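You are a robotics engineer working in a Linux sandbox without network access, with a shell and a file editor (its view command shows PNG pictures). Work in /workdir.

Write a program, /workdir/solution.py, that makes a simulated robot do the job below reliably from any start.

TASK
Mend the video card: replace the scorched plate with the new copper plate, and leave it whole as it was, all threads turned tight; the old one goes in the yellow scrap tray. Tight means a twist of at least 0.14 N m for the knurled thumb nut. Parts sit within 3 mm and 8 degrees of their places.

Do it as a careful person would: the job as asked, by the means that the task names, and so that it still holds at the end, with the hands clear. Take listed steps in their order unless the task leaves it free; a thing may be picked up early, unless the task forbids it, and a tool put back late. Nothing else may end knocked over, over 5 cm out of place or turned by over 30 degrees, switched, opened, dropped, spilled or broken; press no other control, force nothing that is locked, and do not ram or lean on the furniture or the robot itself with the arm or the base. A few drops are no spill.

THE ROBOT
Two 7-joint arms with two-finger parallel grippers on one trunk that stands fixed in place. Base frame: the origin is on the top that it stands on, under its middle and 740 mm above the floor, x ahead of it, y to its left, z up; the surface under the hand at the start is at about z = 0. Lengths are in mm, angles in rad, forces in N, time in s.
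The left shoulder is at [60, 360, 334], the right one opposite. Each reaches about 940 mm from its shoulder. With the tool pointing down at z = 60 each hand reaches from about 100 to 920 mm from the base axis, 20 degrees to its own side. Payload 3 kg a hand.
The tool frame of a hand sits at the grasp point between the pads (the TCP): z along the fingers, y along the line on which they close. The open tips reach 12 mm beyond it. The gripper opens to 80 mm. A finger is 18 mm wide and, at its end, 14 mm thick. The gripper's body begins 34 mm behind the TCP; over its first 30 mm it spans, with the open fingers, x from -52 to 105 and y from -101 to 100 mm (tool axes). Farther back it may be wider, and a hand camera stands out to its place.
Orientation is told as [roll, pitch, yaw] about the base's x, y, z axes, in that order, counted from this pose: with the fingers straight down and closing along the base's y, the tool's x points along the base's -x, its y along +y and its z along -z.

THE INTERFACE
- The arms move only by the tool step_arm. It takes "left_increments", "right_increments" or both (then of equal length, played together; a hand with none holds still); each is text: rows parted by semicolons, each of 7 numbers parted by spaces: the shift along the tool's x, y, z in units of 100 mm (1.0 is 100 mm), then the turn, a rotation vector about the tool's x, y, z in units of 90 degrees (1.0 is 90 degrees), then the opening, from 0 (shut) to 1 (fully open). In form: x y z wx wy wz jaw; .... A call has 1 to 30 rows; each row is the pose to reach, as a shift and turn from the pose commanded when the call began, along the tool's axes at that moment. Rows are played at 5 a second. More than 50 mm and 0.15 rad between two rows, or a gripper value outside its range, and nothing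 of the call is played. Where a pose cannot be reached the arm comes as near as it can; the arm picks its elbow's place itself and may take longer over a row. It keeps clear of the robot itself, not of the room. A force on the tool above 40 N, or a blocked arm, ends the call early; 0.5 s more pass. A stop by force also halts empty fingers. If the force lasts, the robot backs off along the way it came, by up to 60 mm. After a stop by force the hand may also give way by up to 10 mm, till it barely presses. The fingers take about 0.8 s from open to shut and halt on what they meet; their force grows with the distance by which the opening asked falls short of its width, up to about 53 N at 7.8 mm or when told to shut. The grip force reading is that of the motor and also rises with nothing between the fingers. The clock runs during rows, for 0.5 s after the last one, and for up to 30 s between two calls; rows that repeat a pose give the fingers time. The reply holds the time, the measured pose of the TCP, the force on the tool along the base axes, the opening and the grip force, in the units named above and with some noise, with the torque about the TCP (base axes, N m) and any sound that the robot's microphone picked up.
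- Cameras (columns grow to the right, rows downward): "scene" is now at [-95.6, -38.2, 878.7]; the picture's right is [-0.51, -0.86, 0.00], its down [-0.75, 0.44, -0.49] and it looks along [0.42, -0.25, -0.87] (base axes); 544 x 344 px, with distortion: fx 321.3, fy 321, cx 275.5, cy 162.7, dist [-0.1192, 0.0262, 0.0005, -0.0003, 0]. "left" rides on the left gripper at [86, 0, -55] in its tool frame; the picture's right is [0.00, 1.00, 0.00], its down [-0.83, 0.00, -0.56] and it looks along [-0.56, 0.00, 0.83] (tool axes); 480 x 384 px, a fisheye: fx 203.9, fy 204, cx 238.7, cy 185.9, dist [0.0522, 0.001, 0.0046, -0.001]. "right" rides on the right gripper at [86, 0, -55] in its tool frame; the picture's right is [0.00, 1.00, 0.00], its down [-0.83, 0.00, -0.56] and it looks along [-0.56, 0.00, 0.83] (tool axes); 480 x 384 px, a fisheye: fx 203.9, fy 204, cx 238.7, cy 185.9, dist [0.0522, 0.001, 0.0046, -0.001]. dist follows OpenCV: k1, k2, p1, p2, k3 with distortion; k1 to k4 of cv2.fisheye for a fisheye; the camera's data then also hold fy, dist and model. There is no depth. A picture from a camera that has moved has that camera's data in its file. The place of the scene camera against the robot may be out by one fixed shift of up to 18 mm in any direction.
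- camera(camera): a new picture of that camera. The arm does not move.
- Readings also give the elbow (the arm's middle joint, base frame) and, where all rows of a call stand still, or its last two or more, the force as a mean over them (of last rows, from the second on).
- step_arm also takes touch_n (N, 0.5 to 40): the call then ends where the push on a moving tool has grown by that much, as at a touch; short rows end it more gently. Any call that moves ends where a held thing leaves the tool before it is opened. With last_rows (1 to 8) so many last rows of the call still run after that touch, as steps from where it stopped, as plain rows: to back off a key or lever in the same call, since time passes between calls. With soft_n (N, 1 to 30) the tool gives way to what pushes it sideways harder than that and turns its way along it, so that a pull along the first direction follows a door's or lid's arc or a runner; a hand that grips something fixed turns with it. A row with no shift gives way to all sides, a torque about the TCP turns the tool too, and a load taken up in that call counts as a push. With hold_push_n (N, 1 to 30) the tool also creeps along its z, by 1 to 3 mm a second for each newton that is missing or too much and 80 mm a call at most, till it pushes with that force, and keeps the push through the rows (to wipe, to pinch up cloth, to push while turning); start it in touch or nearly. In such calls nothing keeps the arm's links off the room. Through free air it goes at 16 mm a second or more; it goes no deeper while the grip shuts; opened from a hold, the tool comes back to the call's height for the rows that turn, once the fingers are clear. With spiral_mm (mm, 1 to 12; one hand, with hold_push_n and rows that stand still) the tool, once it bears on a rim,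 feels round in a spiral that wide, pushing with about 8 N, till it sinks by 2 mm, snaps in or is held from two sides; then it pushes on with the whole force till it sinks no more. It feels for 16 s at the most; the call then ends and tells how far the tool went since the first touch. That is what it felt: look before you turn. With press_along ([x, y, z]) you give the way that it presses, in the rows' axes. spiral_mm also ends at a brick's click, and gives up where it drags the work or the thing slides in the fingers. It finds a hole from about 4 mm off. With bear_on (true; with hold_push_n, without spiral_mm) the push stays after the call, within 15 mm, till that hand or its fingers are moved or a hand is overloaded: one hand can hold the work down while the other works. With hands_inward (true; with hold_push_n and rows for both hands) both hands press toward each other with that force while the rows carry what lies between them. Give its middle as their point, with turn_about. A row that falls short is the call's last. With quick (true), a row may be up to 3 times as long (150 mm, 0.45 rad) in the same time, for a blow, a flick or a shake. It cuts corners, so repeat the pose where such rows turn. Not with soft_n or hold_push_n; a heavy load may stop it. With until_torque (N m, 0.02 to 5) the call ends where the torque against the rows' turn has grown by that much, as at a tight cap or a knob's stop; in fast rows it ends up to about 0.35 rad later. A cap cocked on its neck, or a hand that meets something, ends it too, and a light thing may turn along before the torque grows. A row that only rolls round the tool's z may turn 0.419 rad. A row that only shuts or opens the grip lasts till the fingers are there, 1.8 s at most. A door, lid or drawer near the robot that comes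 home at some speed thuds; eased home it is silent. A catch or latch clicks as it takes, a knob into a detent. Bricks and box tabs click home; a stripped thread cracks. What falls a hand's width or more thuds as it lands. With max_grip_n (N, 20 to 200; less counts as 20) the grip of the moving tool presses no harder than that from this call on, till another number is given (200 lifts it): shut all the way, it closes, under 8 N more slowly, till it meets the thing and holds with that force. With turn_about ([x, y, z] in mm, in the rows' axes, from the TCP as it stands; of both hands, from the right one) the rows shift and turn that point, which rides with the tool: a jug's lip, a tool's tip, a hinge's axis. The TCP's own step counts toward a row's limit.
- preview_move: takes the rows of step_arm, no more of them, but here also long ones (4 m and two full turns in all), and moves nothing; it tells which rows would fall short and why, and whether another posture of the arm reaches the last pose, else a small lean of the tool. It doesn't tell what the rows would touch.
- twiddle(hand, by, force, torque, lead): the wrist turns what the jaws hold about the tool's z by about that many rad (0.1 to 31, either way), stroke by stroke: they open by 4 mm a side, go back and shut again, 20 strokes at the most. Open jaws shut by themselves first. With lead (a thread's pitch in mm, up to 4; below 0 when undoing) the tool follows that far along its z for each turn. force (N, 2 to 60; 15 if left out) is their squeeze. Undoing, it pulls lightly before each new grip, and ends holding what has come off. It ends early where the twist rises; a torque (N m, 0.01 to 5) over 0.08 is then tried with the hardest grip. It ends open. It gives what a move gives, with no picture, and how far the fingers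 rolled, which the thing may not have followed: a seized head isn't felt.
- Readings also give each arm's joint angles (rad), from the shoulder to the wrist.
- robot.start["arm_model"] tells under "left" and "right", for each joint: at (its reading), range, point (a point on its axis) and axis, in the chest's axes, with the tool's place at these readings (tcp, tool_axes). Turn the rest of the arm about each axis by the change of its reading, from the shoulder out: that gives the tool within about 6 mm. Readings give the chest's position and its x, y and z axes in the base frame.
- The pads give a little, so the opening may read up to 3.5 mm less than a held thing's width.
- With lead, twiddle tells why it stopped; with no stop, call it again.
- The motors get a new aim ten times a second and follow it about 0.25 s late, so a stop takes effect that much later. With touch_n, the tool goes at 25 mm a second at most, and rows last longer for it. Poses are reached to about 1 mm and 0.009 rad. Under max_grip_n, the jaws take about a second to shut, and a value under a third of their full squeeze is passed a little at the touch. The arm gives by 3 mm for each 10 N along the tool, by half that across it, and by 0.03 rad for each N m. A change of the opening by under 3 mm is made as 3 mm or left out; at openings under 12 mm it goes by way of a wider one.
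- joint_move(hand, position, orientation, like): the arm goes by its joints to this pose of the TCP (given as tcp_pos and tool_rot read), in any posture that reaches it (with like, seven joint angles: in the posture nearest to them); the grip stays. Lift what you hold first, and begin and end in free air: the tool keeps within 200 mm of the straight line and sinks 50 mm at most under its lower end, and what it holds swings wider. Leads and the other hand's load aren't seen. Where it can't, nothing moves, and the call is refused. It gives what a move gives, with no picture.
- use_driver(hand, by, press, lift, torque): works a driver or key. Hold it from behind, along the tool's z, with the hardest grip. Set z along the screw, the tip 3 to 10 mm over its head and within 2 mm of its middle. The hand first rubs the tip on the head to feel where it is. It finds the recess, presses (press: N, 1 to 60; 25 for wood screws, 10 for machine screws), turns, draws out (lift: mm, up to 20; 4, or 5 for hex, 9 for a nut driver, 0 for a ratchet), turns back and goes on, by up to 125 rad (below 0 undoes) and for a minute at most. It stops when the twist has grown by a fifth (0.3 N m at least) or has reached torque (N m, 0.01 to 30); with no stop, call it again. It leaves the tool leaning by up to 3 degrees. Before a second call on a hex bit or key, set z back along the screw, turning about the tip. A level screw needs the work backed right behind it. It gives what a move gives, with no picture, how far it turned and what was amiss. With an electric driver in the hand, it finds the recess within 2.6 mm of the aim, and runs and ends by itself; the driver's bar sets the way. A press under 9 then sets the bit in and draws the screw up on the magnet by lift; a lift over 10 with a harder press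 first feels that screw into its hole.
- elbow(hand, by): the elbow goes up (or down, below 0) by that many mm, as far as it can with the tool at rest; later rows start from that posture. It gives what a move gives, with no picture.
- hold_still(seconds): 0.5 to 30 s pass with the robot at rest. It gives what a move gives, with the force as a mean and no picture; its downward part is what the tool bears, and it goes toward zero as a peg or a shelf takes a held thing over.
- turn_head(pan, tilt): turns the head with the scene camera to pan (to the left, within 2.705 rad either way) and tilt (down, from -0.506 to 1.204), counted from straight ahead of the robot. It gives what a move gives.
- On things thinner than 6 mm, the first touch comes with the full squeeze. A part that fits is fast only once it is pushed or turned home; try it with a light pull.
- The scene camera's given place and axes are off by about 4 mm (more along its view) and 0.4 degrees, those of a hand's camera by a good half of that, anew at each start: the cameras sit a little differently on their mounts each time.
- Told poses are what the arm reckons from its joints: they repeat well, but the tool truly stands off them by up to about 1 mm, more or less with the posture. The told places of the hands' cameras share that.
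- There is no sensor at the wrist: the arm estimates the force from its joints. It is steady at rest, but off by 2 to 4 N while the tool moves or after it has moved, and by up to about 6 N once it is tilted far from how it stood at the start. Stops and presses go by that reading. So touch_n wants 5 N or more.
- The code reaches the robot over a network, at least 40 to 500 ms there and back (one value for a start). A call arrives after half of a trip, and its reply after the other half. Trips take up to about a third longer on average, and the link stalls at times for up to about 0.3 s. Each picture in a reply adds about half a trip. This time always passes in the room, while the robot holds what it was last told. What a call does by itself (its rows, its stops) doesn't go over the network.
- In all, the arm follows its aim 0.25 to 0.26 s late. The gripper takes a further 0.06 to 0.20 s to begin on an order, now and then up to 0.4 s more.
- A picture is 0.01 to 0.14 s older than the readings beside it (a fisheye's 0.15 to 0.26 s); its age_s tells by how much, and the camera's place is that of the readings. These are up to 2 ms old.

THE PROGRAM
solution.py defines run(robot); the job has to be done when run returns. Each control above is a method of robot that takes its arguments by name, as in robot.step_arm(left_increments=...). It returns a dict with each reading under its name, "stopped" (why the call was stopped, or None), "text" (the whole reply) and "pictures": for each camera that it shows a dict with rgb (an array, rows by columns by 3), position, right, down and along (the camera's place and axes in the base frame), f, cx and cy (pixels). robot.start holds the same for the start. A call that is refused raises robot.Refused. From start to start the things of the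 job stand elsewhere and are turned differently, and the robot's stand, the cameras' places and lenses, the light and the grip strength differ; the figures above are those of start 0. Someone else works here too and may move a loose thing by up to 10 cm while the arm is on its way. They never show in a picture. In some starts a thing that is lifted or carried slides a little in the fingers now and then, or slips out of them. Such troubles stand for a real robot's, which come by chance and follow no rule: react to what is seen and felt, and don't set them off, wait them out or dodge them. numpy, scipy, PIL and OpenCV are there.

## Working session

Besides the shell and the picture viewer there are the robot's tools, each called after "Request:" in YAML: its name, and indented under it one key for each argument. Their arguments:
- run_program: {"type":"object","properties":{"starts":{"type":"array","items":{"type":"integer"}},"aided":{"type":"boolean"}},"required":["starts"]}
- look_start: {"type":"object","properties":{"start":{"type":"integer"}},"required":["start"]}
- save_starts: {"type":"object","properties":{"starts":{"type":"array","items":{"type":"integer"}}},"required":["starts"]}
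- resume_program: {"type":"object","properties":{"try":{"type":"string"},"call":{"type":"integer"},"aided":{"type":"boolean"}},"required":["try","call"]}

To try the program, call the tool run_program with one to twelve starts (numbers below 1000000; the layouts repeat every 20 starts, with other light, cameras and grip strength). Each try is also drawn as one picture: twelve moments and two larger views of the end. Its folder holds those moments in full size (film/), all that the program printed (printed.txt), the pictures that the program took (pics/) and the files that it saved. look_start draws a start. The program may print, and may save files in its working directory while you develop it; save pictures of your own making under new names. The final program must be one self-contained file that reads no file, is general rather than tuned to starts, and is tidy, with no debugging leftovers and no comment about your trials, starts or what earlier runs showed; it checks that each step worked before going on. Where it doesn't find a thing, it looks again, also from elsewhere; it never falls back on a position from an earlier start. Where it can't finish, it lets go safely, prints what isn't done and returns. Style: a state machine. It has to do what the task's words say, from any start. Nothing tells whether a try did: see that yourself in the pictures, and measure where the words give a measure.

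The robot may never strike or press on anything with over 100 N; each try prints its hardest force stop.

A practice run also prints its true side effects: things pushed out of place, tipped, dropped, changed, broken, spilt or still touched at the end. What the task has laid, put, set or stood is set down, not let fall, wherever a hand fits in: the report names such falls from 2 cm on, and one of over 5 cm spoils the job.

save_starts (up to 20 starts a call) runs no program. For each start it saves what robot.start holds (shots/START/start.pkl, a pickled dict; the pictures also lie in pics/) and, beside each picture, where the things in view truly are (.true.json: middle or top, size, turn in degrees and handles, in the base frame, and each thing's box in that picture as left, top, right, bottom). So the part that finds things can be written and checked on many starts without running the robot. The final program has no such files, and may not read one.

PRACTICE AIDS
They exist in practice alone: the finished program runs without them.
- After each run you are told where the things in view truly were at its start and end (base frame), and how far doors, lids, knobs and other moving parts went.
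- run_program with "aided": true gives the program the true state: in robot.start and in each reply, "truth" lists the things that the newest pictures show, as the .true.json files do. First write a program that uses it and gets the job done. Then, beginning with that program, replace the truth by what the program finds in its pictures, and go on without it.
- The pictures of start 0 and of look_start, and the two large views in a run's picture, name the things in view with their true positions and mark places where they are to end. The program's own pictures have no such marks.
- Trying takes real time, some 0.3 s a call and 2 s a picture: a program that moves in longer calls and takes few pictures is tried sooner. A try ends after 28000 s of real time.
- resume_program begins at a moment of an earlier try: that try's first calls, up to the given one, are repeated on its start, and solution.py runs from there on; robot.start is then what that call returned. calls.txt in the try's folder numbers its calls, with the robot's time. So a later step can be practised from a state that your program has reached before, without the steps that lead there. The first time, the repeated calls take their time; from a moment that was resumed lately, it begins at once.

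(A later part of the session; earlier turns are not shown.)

View /workdir/tmp/m2.png

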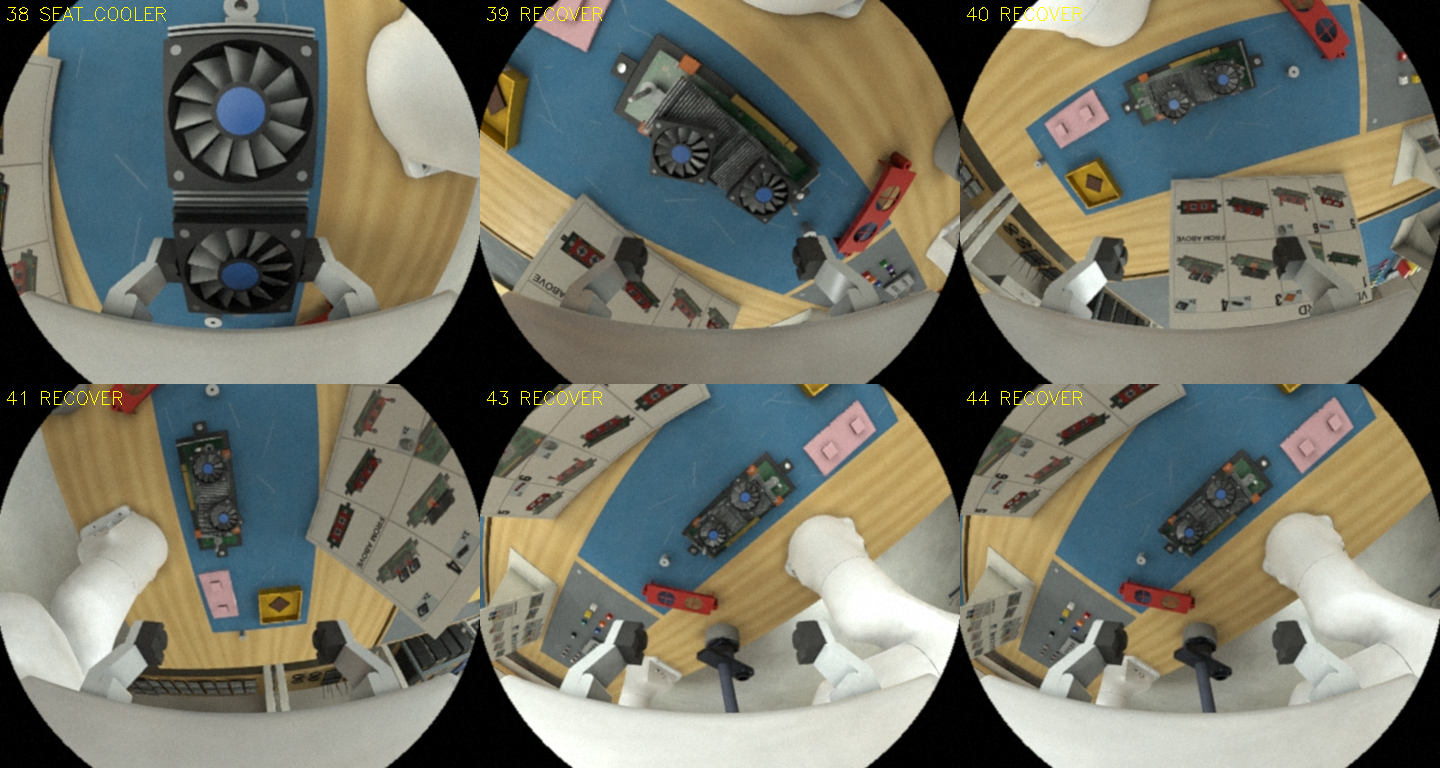

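```bash
cd /workdir && wc -l src/* && cat src/60_handling*
```

```text
   112 src/10_geometry.py
   157 src/20_kinematics.py
   293 src/30_planner.py
   191 src/40_arm.py
   273 src/50_vision.py
   296 src/55_things.py
   356 src/60_handling.py
   503 src/70_job.py
  2181 total
# ----------------------------------------------------------------------------- looking round and handling parts

OVERVIEW_HEIGHT = 325.0
HAND_UNDERSIDE = np.vstack([grid((-30, 0, 30), np.linspace(-100, 100, 9), -34).reshape(-1, 3),
                            grid((-9, 9), (-40, -20, 20, 40), 12).reshape(-1, 3), [(87, 0, -41), (105, 0, -41)]])
DETOURS = [(0, 0), (4, 60), (4, -60), (8, 130), (8, -130)]
FIRM_HOLD = 2.5
RIM_DEPTH = 3.5
FINGER_ROOM = 2.4
STEEPEST_TOOL = 1.3
NUT_LIFT = 15.0
THREAD_PITCH = 0.7
FLAT_ANGLE = math.pi / 4
TURNING_GAP = 32.0
TURNINGS = [(0, 5, 0.0), (1, 4, 0.0), (3, 3, 0.0), (7, 2, 0.0), (10, 2, 0.2), (10, 2, -0.2),
            (17, 1, 0.0), (19, 1, 0.25), (19, 1, -0.25)]  # (cost, flats in a stroke, pitch)


def underside_with(part, grip):
    """The lowest points of the hand and of the part that it holds, in the tool's frame."""
    return np.vstack([HAND_UNDERSIDE, carry(inv(grip), part.kind.underside)])


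def squared(held, grip):
    """How a part sits once the pads have shut on it: they leave it only its shift and turn in their plane."""
    off = held @ grip
    return pose(off[:3, 3] * (1, 0, 1), turn_of(off) * (0, 1, 0)) @ inv(grip)


class Handling:
    """The working arm's skills: to look round, and to pick up, carry, set down, insert and turn parts."""

    def __init__(self, arm, room):
        self.arm, self.room = arm, room
        self.carried = None
        self.held, self.width, self.least_width = np.eye(4), 0.0, 0.0
        self.misses = []
        self.pocket = np.eye(4)
        self.chance = np.random.default_rng(0)
        self.variety = 0.0

    def varied(self, options):
        """Options by their cost, which after a trouble is shaken a little so that the next try differs."""
        return cheapest_first((cost + self.variety * self.chance.random(), *rest) for cost, *rest in options)

    def look_round(self, centre, height):
        """Views of a point from above it, or as near as the arm gets, with the hand turned four ways."""
        arm, options = self.arm, []
        yaw, offsets = yaw_of(arm.tool @ FINGERS_DOWN), (0, -40, 40, -90, 90, -150, 150)
        for x, y, turn, lift in itertools.product(offsets, offsets, (0, -1, 1), (0, 50)):
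            tool = level(centre[0] + x, centre[1] + y, height + lift, yaw + turn) @ FINGERS_DOWN
            options.append((math.hypot(x, y) * 25 / height + abs(turn) + lift / 5, [tool], None))
        arm.get_ready(self.varied(options), wanted=3)
        arm.set_jaw(80)
        views, stand = [arm.look()], arm.joints
        for turn in (1, 2, 3, -1, -2, -3):
            posture = stand + np.eye(7)[6] * turn * 1.35 * np.sign(stand[6] + 0.8)
            if len(views) < 4 and self.room.slack(arm.hand, posture, travelling=True) > 0 and arm.travel(posture):
                arm.set_jaw(80)
                views.append(arm.look())
        return views

    def is_at_pocket(self, tool):
        return gap(self.pocket, tool)[0] < 22

    def clears_rim(self, tool):
        """The plate's pocket has notches for the fingers only in the middle of two sides; elsewhere they stay above its rim."""
        local = inv(self.pocket) @ tool
        tips = carry(local, [(-9, 0, 12), (9, 0, 12)])
        return not self.is_at_pocket(tool) or abs(local[1, 1]) > 0.9 or tips[:, 2].min() > -RIM_DEPTH

    def may_end_at(self, tool):
        return self.clears_rim(tool) and tilt_of(tool) < STEEPEST_TOOL

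    def opening_for(self, part, place, grip):
        """The widest opening that leaves the fingers room round a part, and how much room that is."""
        width = part.kind.width_in(grip)
        openings = (part.kind.opening + width - part.kind.size[1], width + 10, width + 6)
        rooms = [min(self.room.finger_room(self.arm.hand, place @ grip, opening, part.name), (opening - width) / 2, 4)
                 for opening in openings]
        best = np.argmax(np.round(rooms, 1))
        return openings[best], rooms[best]

    def taking_cost(self, part, place, grip):
        """What speaks against taking a part there with a grip; inf if it can't be done. Troubles make it bolder."""
        hand, tool = self.arm.hand, place @ grip
        if not self.clears_rim(tool) or self.room.hand_slack([tool])[0] <= 0:
            return math.inf
        want = max(0.0, FINGER_ROOM - self.opening_for(part, place, grip)[1])
        misses = sum(np.less(gap(tool, missed), (4, 0.1)).all() for missed in self.misses)
        if misses > 2 or want > FINGER_ROOM + min(1.0, self.variety / 8):
            return math.inf
        return 8 * want + 14 * misses if self.room.can_reach(hand, way_up(hand, tool)[::-1]) else math.inf

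    def takes_easily(self, part, place, grip):
        return self.room.hand_slack([place @ grip])[0] > 2 * AMPLE_SLACK and self.taking_cost(part, place, grip) < 5

    def choices(self, part, grips, targets, start=None):
        """Grips and targets that the hand has room for, as (cost, want of room, grip, target, first and last pose)."""
        for grip_cost, grip in grips:
            first = part.place @ grip if start is None else start
            grip_cost += self.taking_cost(part, part.place, grip) if start is None else 0.0
            if grip_cost == math.inf:
                continue
            lasts = [target @ grip for _, target in targets]
            for (target_cost, target), last, slack in zip(targets, lasts, self.room.hand_slack(lasts)):
                want = max(0.0, AMPLE_SLACK - slack)
                if slack > (0 if start is None else -4) and self.may_end_at(last):
                    yield grip_cost + target_cost + want + 3 * gap(first, last)[1], want, grip, target, first, last

    def skims(self, part, grips, targets, start=None):
        """The ways to bring a part low over the table, from where it lies or from a tool's pose that holds it."""
        room, hand = self.room, self.arm.hand
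        choices = [(cost + detour_cost, detour, *rest) for cost, *rest in self.choices(part, grips, targets, start)
                   for detour_cost, detour in DETOURS]
        for cost, detour, want, grip, target, first, last in self.varied(choices)[:2500]:
            chord = last[:2, 3] - first[:2, 3]
            aside = np.array([-chord[1], chord[0]]) * detour / max(norm(chord), 60)
            way = room.skim([first, shifted(blend(first, last, 0.5), *aside), last], underside_with(part, grip))
            if room.tall_slack(carry_each(way, carry(inv(grip), part.kind.body)), -2.0).min() > 0:
                lead_in = way_up(hand, first)[::-1] if start is None else [first]
                yield cost - want, lead_in + way + way_up(hand, last), (grip, target, way)

    def way_down(self, part, grip, tool):
        """Poses from the height of travel down to a tool's; near the table they keep a held part straight."""
        above = self.room.skim([tool], underside_with(part, grip))[0]
        rise = TRAVEL_HEIGHT - above[2, 3]
        return [raised(self.arm.hand, above, rise * share) for share in (1, 0.6, 0.3) if rise > 0] + [above, tool]

    def can_come_down(self, part, grip, tool):
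        with self.room.carrying(part.kind, grip):
            return self.room.can_reach(self.arm.hand, self.way_down(part, grip, tool))

    def grips_for(self, part, targets):
        """The grips with which a part can come down on one of the targets."""
        return [grip for _, grip in part.kind.grips
                if any(self.may_end_at(target @ grip) and self.can_come_down(part, grip, target @ grip)
                       for _, target in targets)]

    def lifts(self, part, grips, targets):
        """The ways to lift a part high, with grips that can come down on a target from there."""
        usable = []
        for cost, _, grip, target, first, last in self.varied(self.choices(part, grips, targets))[:600]:
            if not any(grip is known for known in usable) and self.can_come_down(part, grip, last):
                usable.append(grip)
                lead_in = way_up(self.arm.hand, first)[:0:-1]
                yield cost, lead_in + self.way_down(part, grip, first)[::-1], (grip, target, None)

    def confirm(self, part, within=7.0):
        """Looks whether a part lies where it is thought to, and notes its exact place."""
        place, quality = part.kind.fit([self.arm.look()], part.place)
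        distance, angle = gap(place, part.place)
        if quality < part.kind.sure or distance > within or angle > 0.15:
            raise Trouble(f'the {part.name} is not where it was')
        if distance > part.kind.blur:
            part.place = place

    def straddle(self, part, grip):
        """From above a part, brings the open fingers round it. A first touch may be just a swing of the reading."""
        arm, kind = self.arm, part.kind
        arm.hover(part.place @ grip, kind.depth + 22, jaw=kind.opening / 80, rest=2)
        self.confirm(part)
        target, self.width = part.place @ grip, kind.width_in(grip)
        self.least_width = min(self.width, kind.size[1]) - 5
        opening = self.opening_for(part, part.place, grip)[0]
        arm.hover(target, kind.depth + 10, jaw=opening / 80, rest=3 * (opening != kind.opening))
        if not any(arm.hover(target, 0, speed=20, rest=1, touch_n=7) for _ in range(2)):
            self.misses.append(target)
            raise Trouble(f'the fingers met something at the {part.name}')
        arm.settle(target, close=0.5)

    def holds(self):
        return self.least_width < self.arm.width < self.width + 0.8

    def shut_on(self, part):
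        """Shuts the fingers on a part; where they meet the pocket's rim, they try a little higher."""
        arm, opening = self.arm, self.arm.width
        for _ in range(4):
            if arm.shut():
                if not self.is_at_pocket(arm.tool) or arm.width < self.width - 0.1:
                    break
            arm.set_jaw(opening)
            arm.move(shifted(arm.aim, z=0.6), rest=2)
        if not self.holds():
            self.misses.append(arm.aim)
            arm.set_jaw(opening)
            raise Trouble(f'the fingers missed the {part.name}')

    def fetch(self, part, targets, spare=False):
        """Picks a part up with a grip that lets it be brought to one of the targets; gives how far it slid."""
        arm, grips = self.arm, part.kind.grips + part.kind.spare_grips * spare
        self.room.low.pop(part.name, None)
        try:
            try:
                grip = arm.get_ready(self.skims(part, grips, targets))[0]
            except NoWay:
                grip = arm.get_ready(self.lifts(part, grips, targets))[0]
            self.straddle(part, grip)
            self.shut_on(part)
        finally:
            part.put(part.place)
        return self.lift(part, grip)

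    def lift(self, part, grip):
        """Lifts a part that the fingers have shut on clear of what is round it; gives how far it slid."""
        arm, start = self.arm, self.arm.aim
        self.held = squared(inv(arm.tool) @ part.place, grip)
        self.carried, part.fitted = part, False
        del self.room.low[part.name]
        arm.move(*self.room.skim([start], underside_with(part, grip)), speed=25, rest=1, touch_n=14,
                 max_grip_n=FULL_GRIP)
        if arm.stopped and self.holds():
            arm.lower(arm.aim[2, 3] - start[2, 3] + 1)
            self.release()
            raise Trouble(f'the {part.name} does not come away')
        self.check_hold()
        return self.slide()

    def check_hold(self):
        part = self.carried
        part.place = self.arm.tool @ self.held
        if not self.holds():
            self.carried = None
            raise Trouble(f'the {part.name} slipped out of the fingers')

    def hanging(self):
        """How the held part would sit had it slid down to the fingers' tips."""
        return inv(self.arm.tool) @ shifted(self.arm.tool @ self.held, z=-self.carried.kind.depth)

    def allow_for(self, held):
        """Notes that the held part sits otherwise, and lifts it straight up till it is clear again."""
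        self.held = held
        self.arm.move(*self.room.skim([self.arm.aim], underside_with(self.carried, inv(held))), speed=25, rest=2)
        self.check_hold()

    def slide(self):
        """Looks at the held part and notes how it sits; gives how far it has slid, inf where that doesn't show."""
        kind = self.carried.kind
        place, quality = kind.fit_held(self.arm.look(), self.arm.tool @ self.held)
        held = squared(inv(self.arm.tool) @ place, inv(self.held))
        slid = norm(carry(held, kind.underside) - carry(self.held, kind.underside), axis=-1).max()
        if quality < kind.sure or gap(held, self.held)[0] > kind.depth:
            held, slid = self.hanging(), math.inf
        if slid > FIRM_HOLD:
            self.allow_for(held)
        return slid

    def bring(self, targets):
        """Carries the held part to above one of the targets, and gives that."""
        arm, part, grip = self.arm, self.carried, inv(self.held)
        try:
            _, target, way = arm.way_on(self.skims(part, [(0, grip)], targets, arm.aim))
        except NoWay:
            arm.rise()
            self.check_hold()
            ways = ((cost, self.way_down(part, grip, target @ grip) + way_up(arm.hand, target @ grip), target)
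                    for cost, target in targets if self.may_end_at(target @ grip))
            try:
                with self.room.carrying(part.kind, grip):
                    target = arm.get_ready(self.varied(ways))
            finally:
                self.check_hold()
            way = self.room.skim([target @ grip], underside_with(part, grip))
        arrived = arm.move(*way, speed=110, rest=2)
        self.check_hold()
        if not arrived:
            self.allow_for(self.hanging())
            raise Trouble(f'the {part.name} was held up on its way')
        return target

    def height_over(self, target):
        return (self.arm.tool @ self.held)[2, 3] - target[2, 3]

    def set_down(self, target):
        """Lowers the held part till it stands on something, and lets go."""
        arm = self.arm
        touched = (arm.lower(max(1.0, self.height_over(target) - 10), 6, speed=25)
                   or arm.lower(max(25.0, arm.aim[2, 3] - 5), 6, speed=12))
        self.check_hold()
        if not touched or self.height_over(target) > 11:
            self.room.low[f'blocked {len(self.room.low)}'] = Box(target, self.carried.kind.size)
            raise Trouble(f'the {self.carried.name} did not come to stand')
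        self.release()

    def open_fingers(self):
        """Opens the fingers clear of whatever may be between them."""
        if self.arm.jaw * 80 < self.width + 5:
            self.arm.set_jaw(max(self.arm.width, self.width) + 8)

    def release(self):
        arm, part = self.arm, self.carried
        part.put(arm.tool @ self.held)
        self.carried = None
        arm.set_jaw(part.kind.opening)
        arm.rise(speed=70, rest=2)

    def insert(self, target, entry, play):
        """Lowers the held part into a seat that begins so high above its target; tells whether it is home."""
        arm, kind = self.arm, self.carried.kind
        ready = shifted(target, z=entry + 4) @ inv(self.held)
        arm.move(shifted(ready, z=4), ready, speed=40, rest=1, touch_n=7)
        arm.settle(ready, lever=kind.size[0] / 2)
        if not arm.lower(min(entry + 8, 12), speed=8) and entry > 4:
            arm.lower(entry - 4, speed=15)
        self.check_hold()
        if self.height_over(target) > play:
            arm.feel_round(3)
            self.check_hold()
        return self.height_over(target) <= play

    def take_up_turning(self, nut, way):
        """Brings the open fingers round a nut with as much room to turn as can be had; gives the grip and the stroke."""
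        options = []
        for (cost, flats, pitch), yaw in itertools.product(TURNINGS, np.linspace(0, 2 * math.pi, 48, endpoint=False)):
            grip, stroke = grip_pose(yaw, NUT.depth, 0, pitch), way * flats * FLAT_ANGLE
            tool = nut.place @ grip
            turning = [tool] + rolled(tool, stroke)
            want = max(0.0, AMPLE_SLACK - self.room.hand_slack(turning).min())
            turning = turning[:-1:2] + turning[-1:]
            path = way_up(self.arm.hand, tool)[:0:-1] + turning + turning[-2::-1]
            way_off = turning[1:] + way_up(self.arm.hand, shifted(turning[-1], z=NUT_LIFT)) if way < 0 else []
            options.append((cost + want, path + way_off, (grip, stroke)))
        grip, stroke = self.arm.get_ready(self.varied(options))
        self.straddle(nut, grip)
        return grip, stroke

    def rolled_from(self, start, stroke):
        """How far the tool stands from the start of a stroke, clockwise."""
        return wrap(yaw_of(start) - yaw_of(self.arm.aim) - stroke / 2) + stroke / 2

    def turn(self, nut, start, stroke, squeeze):
        """Shuts the fingers on a nut and turns it as far as its thread leads.

        Gives the start of the next stroke, moved to where the nut has drawn the hand, and whether this one was whole.
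        """
        arm, top = self.arm, nut.place[2, 3]
        rise = np.clip(top - stroke * THREAD_PITCH / (2 * math.pi), NUT_TOP, NUT_LOOSE_TOP) - top
        tools = [start] + rolled(start, stroke, rise)
        if squeeze == FULL_GRIP:
            arm.play([(start, 0.0)], max_grip_n=SOFT_GRIP)
        whole = arm.play([(tool, 0.0) for tool in tools + tools[-1:]], max_grip_n=squeeze)
        if whole and not self.holds():
            raise Trouble(f'the fingers missed the {nut.name}')
        rise *= np.clip(self.rolled_from(start, stroke) / stroke, 0, 1)
        nut.put(shifted(nut.place, z=rise))
        return shifted(start, *np.clip(0.4 * (arm.tool - start)[:2, 3], -0.6, 0.6), rise), whole

    def wind_back(self, start, stroke):
        """Opens the fingers and rolls back to the start of a stroke."""
        for _ in range(3):
            tools = [self.arm.aim] + rolled(start, self.rolled_from(start, stroke))[::-1] + [start]
            if self.arm.play([(tool, TURNING_GAP / 80) for tool in tools]):
                return
        raise Trouble('the hand was held up at the nut')
```

```bash
cd /workdir && cat src/40_arm*
```

```text
# ----------------------------------------------------------------------------- moving an arm

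REST = np.array([-1.2, -0.15, 0.0, 1.9, 0.0, 1.8, -0.8])
ROLL_STEP = 0.4
TURN_STEP = 0.14
HOP = 0.4
SOFT_GRIP = 20
FULL_GRIP = 200


class Trouble(Exception):
    """A step did not work out; the job looks again and tries anew."""


class NoWay(Trouble):
    """The arm can't get to where it is needed."""


class Bumped(Trouble):
    """The arm has met something on a way that seemed free."""


def rows_text(start, rows):
    """(pose, opening) rows as the robot takes them, with turns that count on past a half turn."""
    lines, before = [], np.zeros(3)
    for tool, jaw in rows:
        step = inv(start) @ tool
        turn = turn_of(step)
        axis = turn / max(norm(turn), 1e-9)
        before = min((turn, turn - 2 * math.pi * axis), key=lambda choice: norm(choice - before))
        lines.append(' '.join('%.5f' % value for value in (*step[:3, 3] / 100, *before / (math.pi / 2), jaw)))
    return '; '.join(lines)


def rolled(tool, angle, rise=0.0):
    """Close poses that turn the tool clockwise about the upright through its grasp point while it rises."""
    axis, step = (np.array([0.0, 0.0, 1.0]), ROLL_STEP) if tilt_of(tool) < 0.05 else (-tool[2, :3], TURN_STEP)
    count = math.ceil(abs(angle) / step)
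    return [shifted(tool @ pose(turn=axis * angle * i / count), z=rise * i / count) for i in range(1, count + 1)]


class Arm:
    """One arm: its readings, the pose it was last told, its camera and its moves."""

    def __init__(self, robot, hand, room):
        self.robot, self.hand, self.room = robot, hand, room
        self.take(robot.start)
        self.aim = self.tool.copy()
        self.jaw = min(1.0, self.width / 80)
        self.lens_shift, self.calibrated = np.zeros(6), False
        self.whites = [white_of(robot.start['pictures'][hand])]

    def take(self, reply):
        def reading(name):
            return np.array(reply[f'{self.hand}_{name}'], float)

        self.stopped = reply['stopped']
        self.tool = pose(reading('tcp_pos'), Rotation.from_euler('xyz', reading('tool_rot')).as_rotvec()) @ FINGERS_DOWN
        self.force = reading('mean force' if f'{self.hand}_mean force' in reply else 'force')
        self.twist = reading('moment')[2]
        self.width = float(reading('grip_width'))
        self.joints = self.room.joints[self.hand] = reading('joint angles')

    def look(self):
        picture = self.robot.camera(camera=self.hand)['pictures'][self.hand]
        if self.tool[2, 3] > UNSEEN_HEIGHT:
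            self.whites.append(white_of(picture))
        return View(picture, self.lens_shift, self.tool, self.width, np.median(self.whites, 0))

    def play(self, rows, **options):
        """Plays (pose, opening) rows; tells whether the arm got to the last one."""
        for first in range(0, len(rows), 30):
            part = rows[first:first + 30]
            self.take(self.robot.step_arm(**{self.hand + '_increments': rows_text(self.aim, part)}, **options))
            self.aim, self.jaw = part[-1]
            distance, angle = gap(self.aim, self.tool)
            if self.stopped or distance > 6 or angle > 0.06:
                self.aim = self.tool.copy()
                return False
        return True

    def move(self, *path, speed=120.0, jaw=None, rest=0, **options):
        jaw = self.jaw if jaw is None else jaw
        tools = densify([self.aim, *path], speed / 5, TURN_STEP)
        return self.play([(tool, jaw) for tool in tools + tools[-1:] * rest], **options)

    def set_jaw(self, width, **options):
        return self.play([(self.aim, min(1.0, width / 80))] * 3, **options)

    def shut(self):
        """Shuts the fingers, softly at first: if one of them meets a fixed thing early, the arm has time to give."""
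        return self.set_jaw(0, max_grip_n=SOFT_GRIP) and self.set_jaw(0, max_grip_n=FULL_GRIP)

    def settle(self, target, lever=10.0, close=0.35):
        """Corrects the aim till the tool stands at a pose that it is near, coming down on it each time."""
        for _ in range(5):
            miss = inv(self.tool) @ target
            ends = np.array([(-lever, 0, 0), (lever, 0, 0)])
            if norm((carry(miss, ends) - ends) * (1, 1, 0.6), axis=-1).max() < close:
                return
            aim = self.aim @ blend(np.eye(4), miss, 0.65)
            if not self.move(shifted(aim, z=4), aim, speed=40, rest=1):
                raise Trouble('the hand did not get to its place')

    def lower(self, depth, force=5.0, speed=15.0):
        """Goes straight down till it touches; tells whether it did."""
        self.move(shifted(self.aim, z=-depth), speed=speed, touch_n=force)
        return bool(self.stopped)

    def feel_round(self, radius, force=5.0):
        """Bears down and feels round in a spiral for the opening that the held thing fits."""
        down = self.aim[2, :3] * -1
        self.play([(self.aim, self.jaw)] * 3, hold_push_n=force, spiral_mm=radius, press_along=down.tolist())
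        self.aim = self.tool.copy()

    def hover(self, tool, rise, **options):
        """Goes up or down to a height over a pose."""
        now = self.aim[2, 3] - tool[2, 3]
        rises = np.linspace(now, rise, 2 + int(abs(rise - now) / 22))[1:]
        return self.move(*(raised(self.hand, tool, height) for height in rises), **options)

    def rise(self, height=TRAVEL_HEIGHT, **options):
        if self.aim[2, 3] < height - 1:
            self.hover(self.aim, height - self.aim[2, 3], **options)

    def can_follow(self, path):
        rows = densify([self.aim, *path], 400, 1.5)
        if len(rows) > 30:
            rows = rows[:3] + rows[3:-3:math.ceil((len(rows) - 6) / 24)] + rows[-3:]
        text = rows_text(self.aim, [(tool, self.jaw) for tool in rows])
        return 'would fall short' not in self.robot.preview_move(**{self.hand + '_increments': text})['text']

    def hop(self, joints):
        tool = tool_pose(self.hand, joints)
        angles = Rotation.from_matrix((tool @ FINGERS_DOWN)[:3, :3]).as_euler('xyz')
        try:
            self.take(self.robot.joint_move(hand=self.hand, position=tool[:3, 3].tolist(),
                                            orientation=angles.tolist(), like=joints.tolist()))
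        except self.robot.Refused:
            return False
        arrived = not self.stopped and gap(tool, self.tool)[0] < 6
        self.aim = tool if arrived else self.tool.copy()
        if self.stopped:
            raise Bumped('the arm met something on its way')
        return arrived and norm(np.subtract(*link_frames([joints, self.joints])[0]), axis=-1).max() < 35

    def travel(self, goal, seeds=(0, 1, 2)):
        """Goes to a posture through free air, in hops short enough to keep to the route; tells whether it got there."""
        for seed in seeds:
            route = self.room.route(self.hand, self.joints, goal, seed)
            if route is None:
                continue
            hops = []
            for a, b in zip([self.joints] + route, route):
                count = max(1, math.ceil(np.abs((b - a) * JOINT_WEIGHTS).max() / HOP))
                hops += [a + (b - a) * i / count for i in range(1, count + 1)]
            if all(self.hop(joints) for joints in hops):
                return True
        return False

    def stand_by(self):
        self.rise()
        return self.travel(REST)

    def get_ready(self, options, wanted=6):
        """Travels to the start of the best (cost, path, detail) option that it can follow; gives the detail.

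        After one that fails it tries those in other postures first, and narrow routes last.
        """
        self.rise()
        plans, unreached = self.room.plans(self.hand, options, wanted), []
        for _ in range(min(6, len(plans))):
            posture, path, detail = plans.pop(0)
            if not self.travel(posture, seeds=(0, 1)):
                unreached.append((posture, path, detail))
            elif self.can_follow(path):
                return detail
            plans.sort(key=lambda plan: np.abs((plan[0] - posture) * JOINT_WEIGHTS).max() < 0.5)
        for posture, path, detail in unreached:
            if self.travel(posture, seeds=(2,)) and self.can_follow(path):
                return detail
        raise NoWay('the arm found no way')

    def way_on(self, options):
        """The detail of the best option that the arm can follow as it stands."""
        for _, path, detail in self.room.plans(self.hand, options, 3, from_here=True)[:8]:
            if self.can_follow(path):
                return detail
        raise NoWay('the arm found no way on')
```

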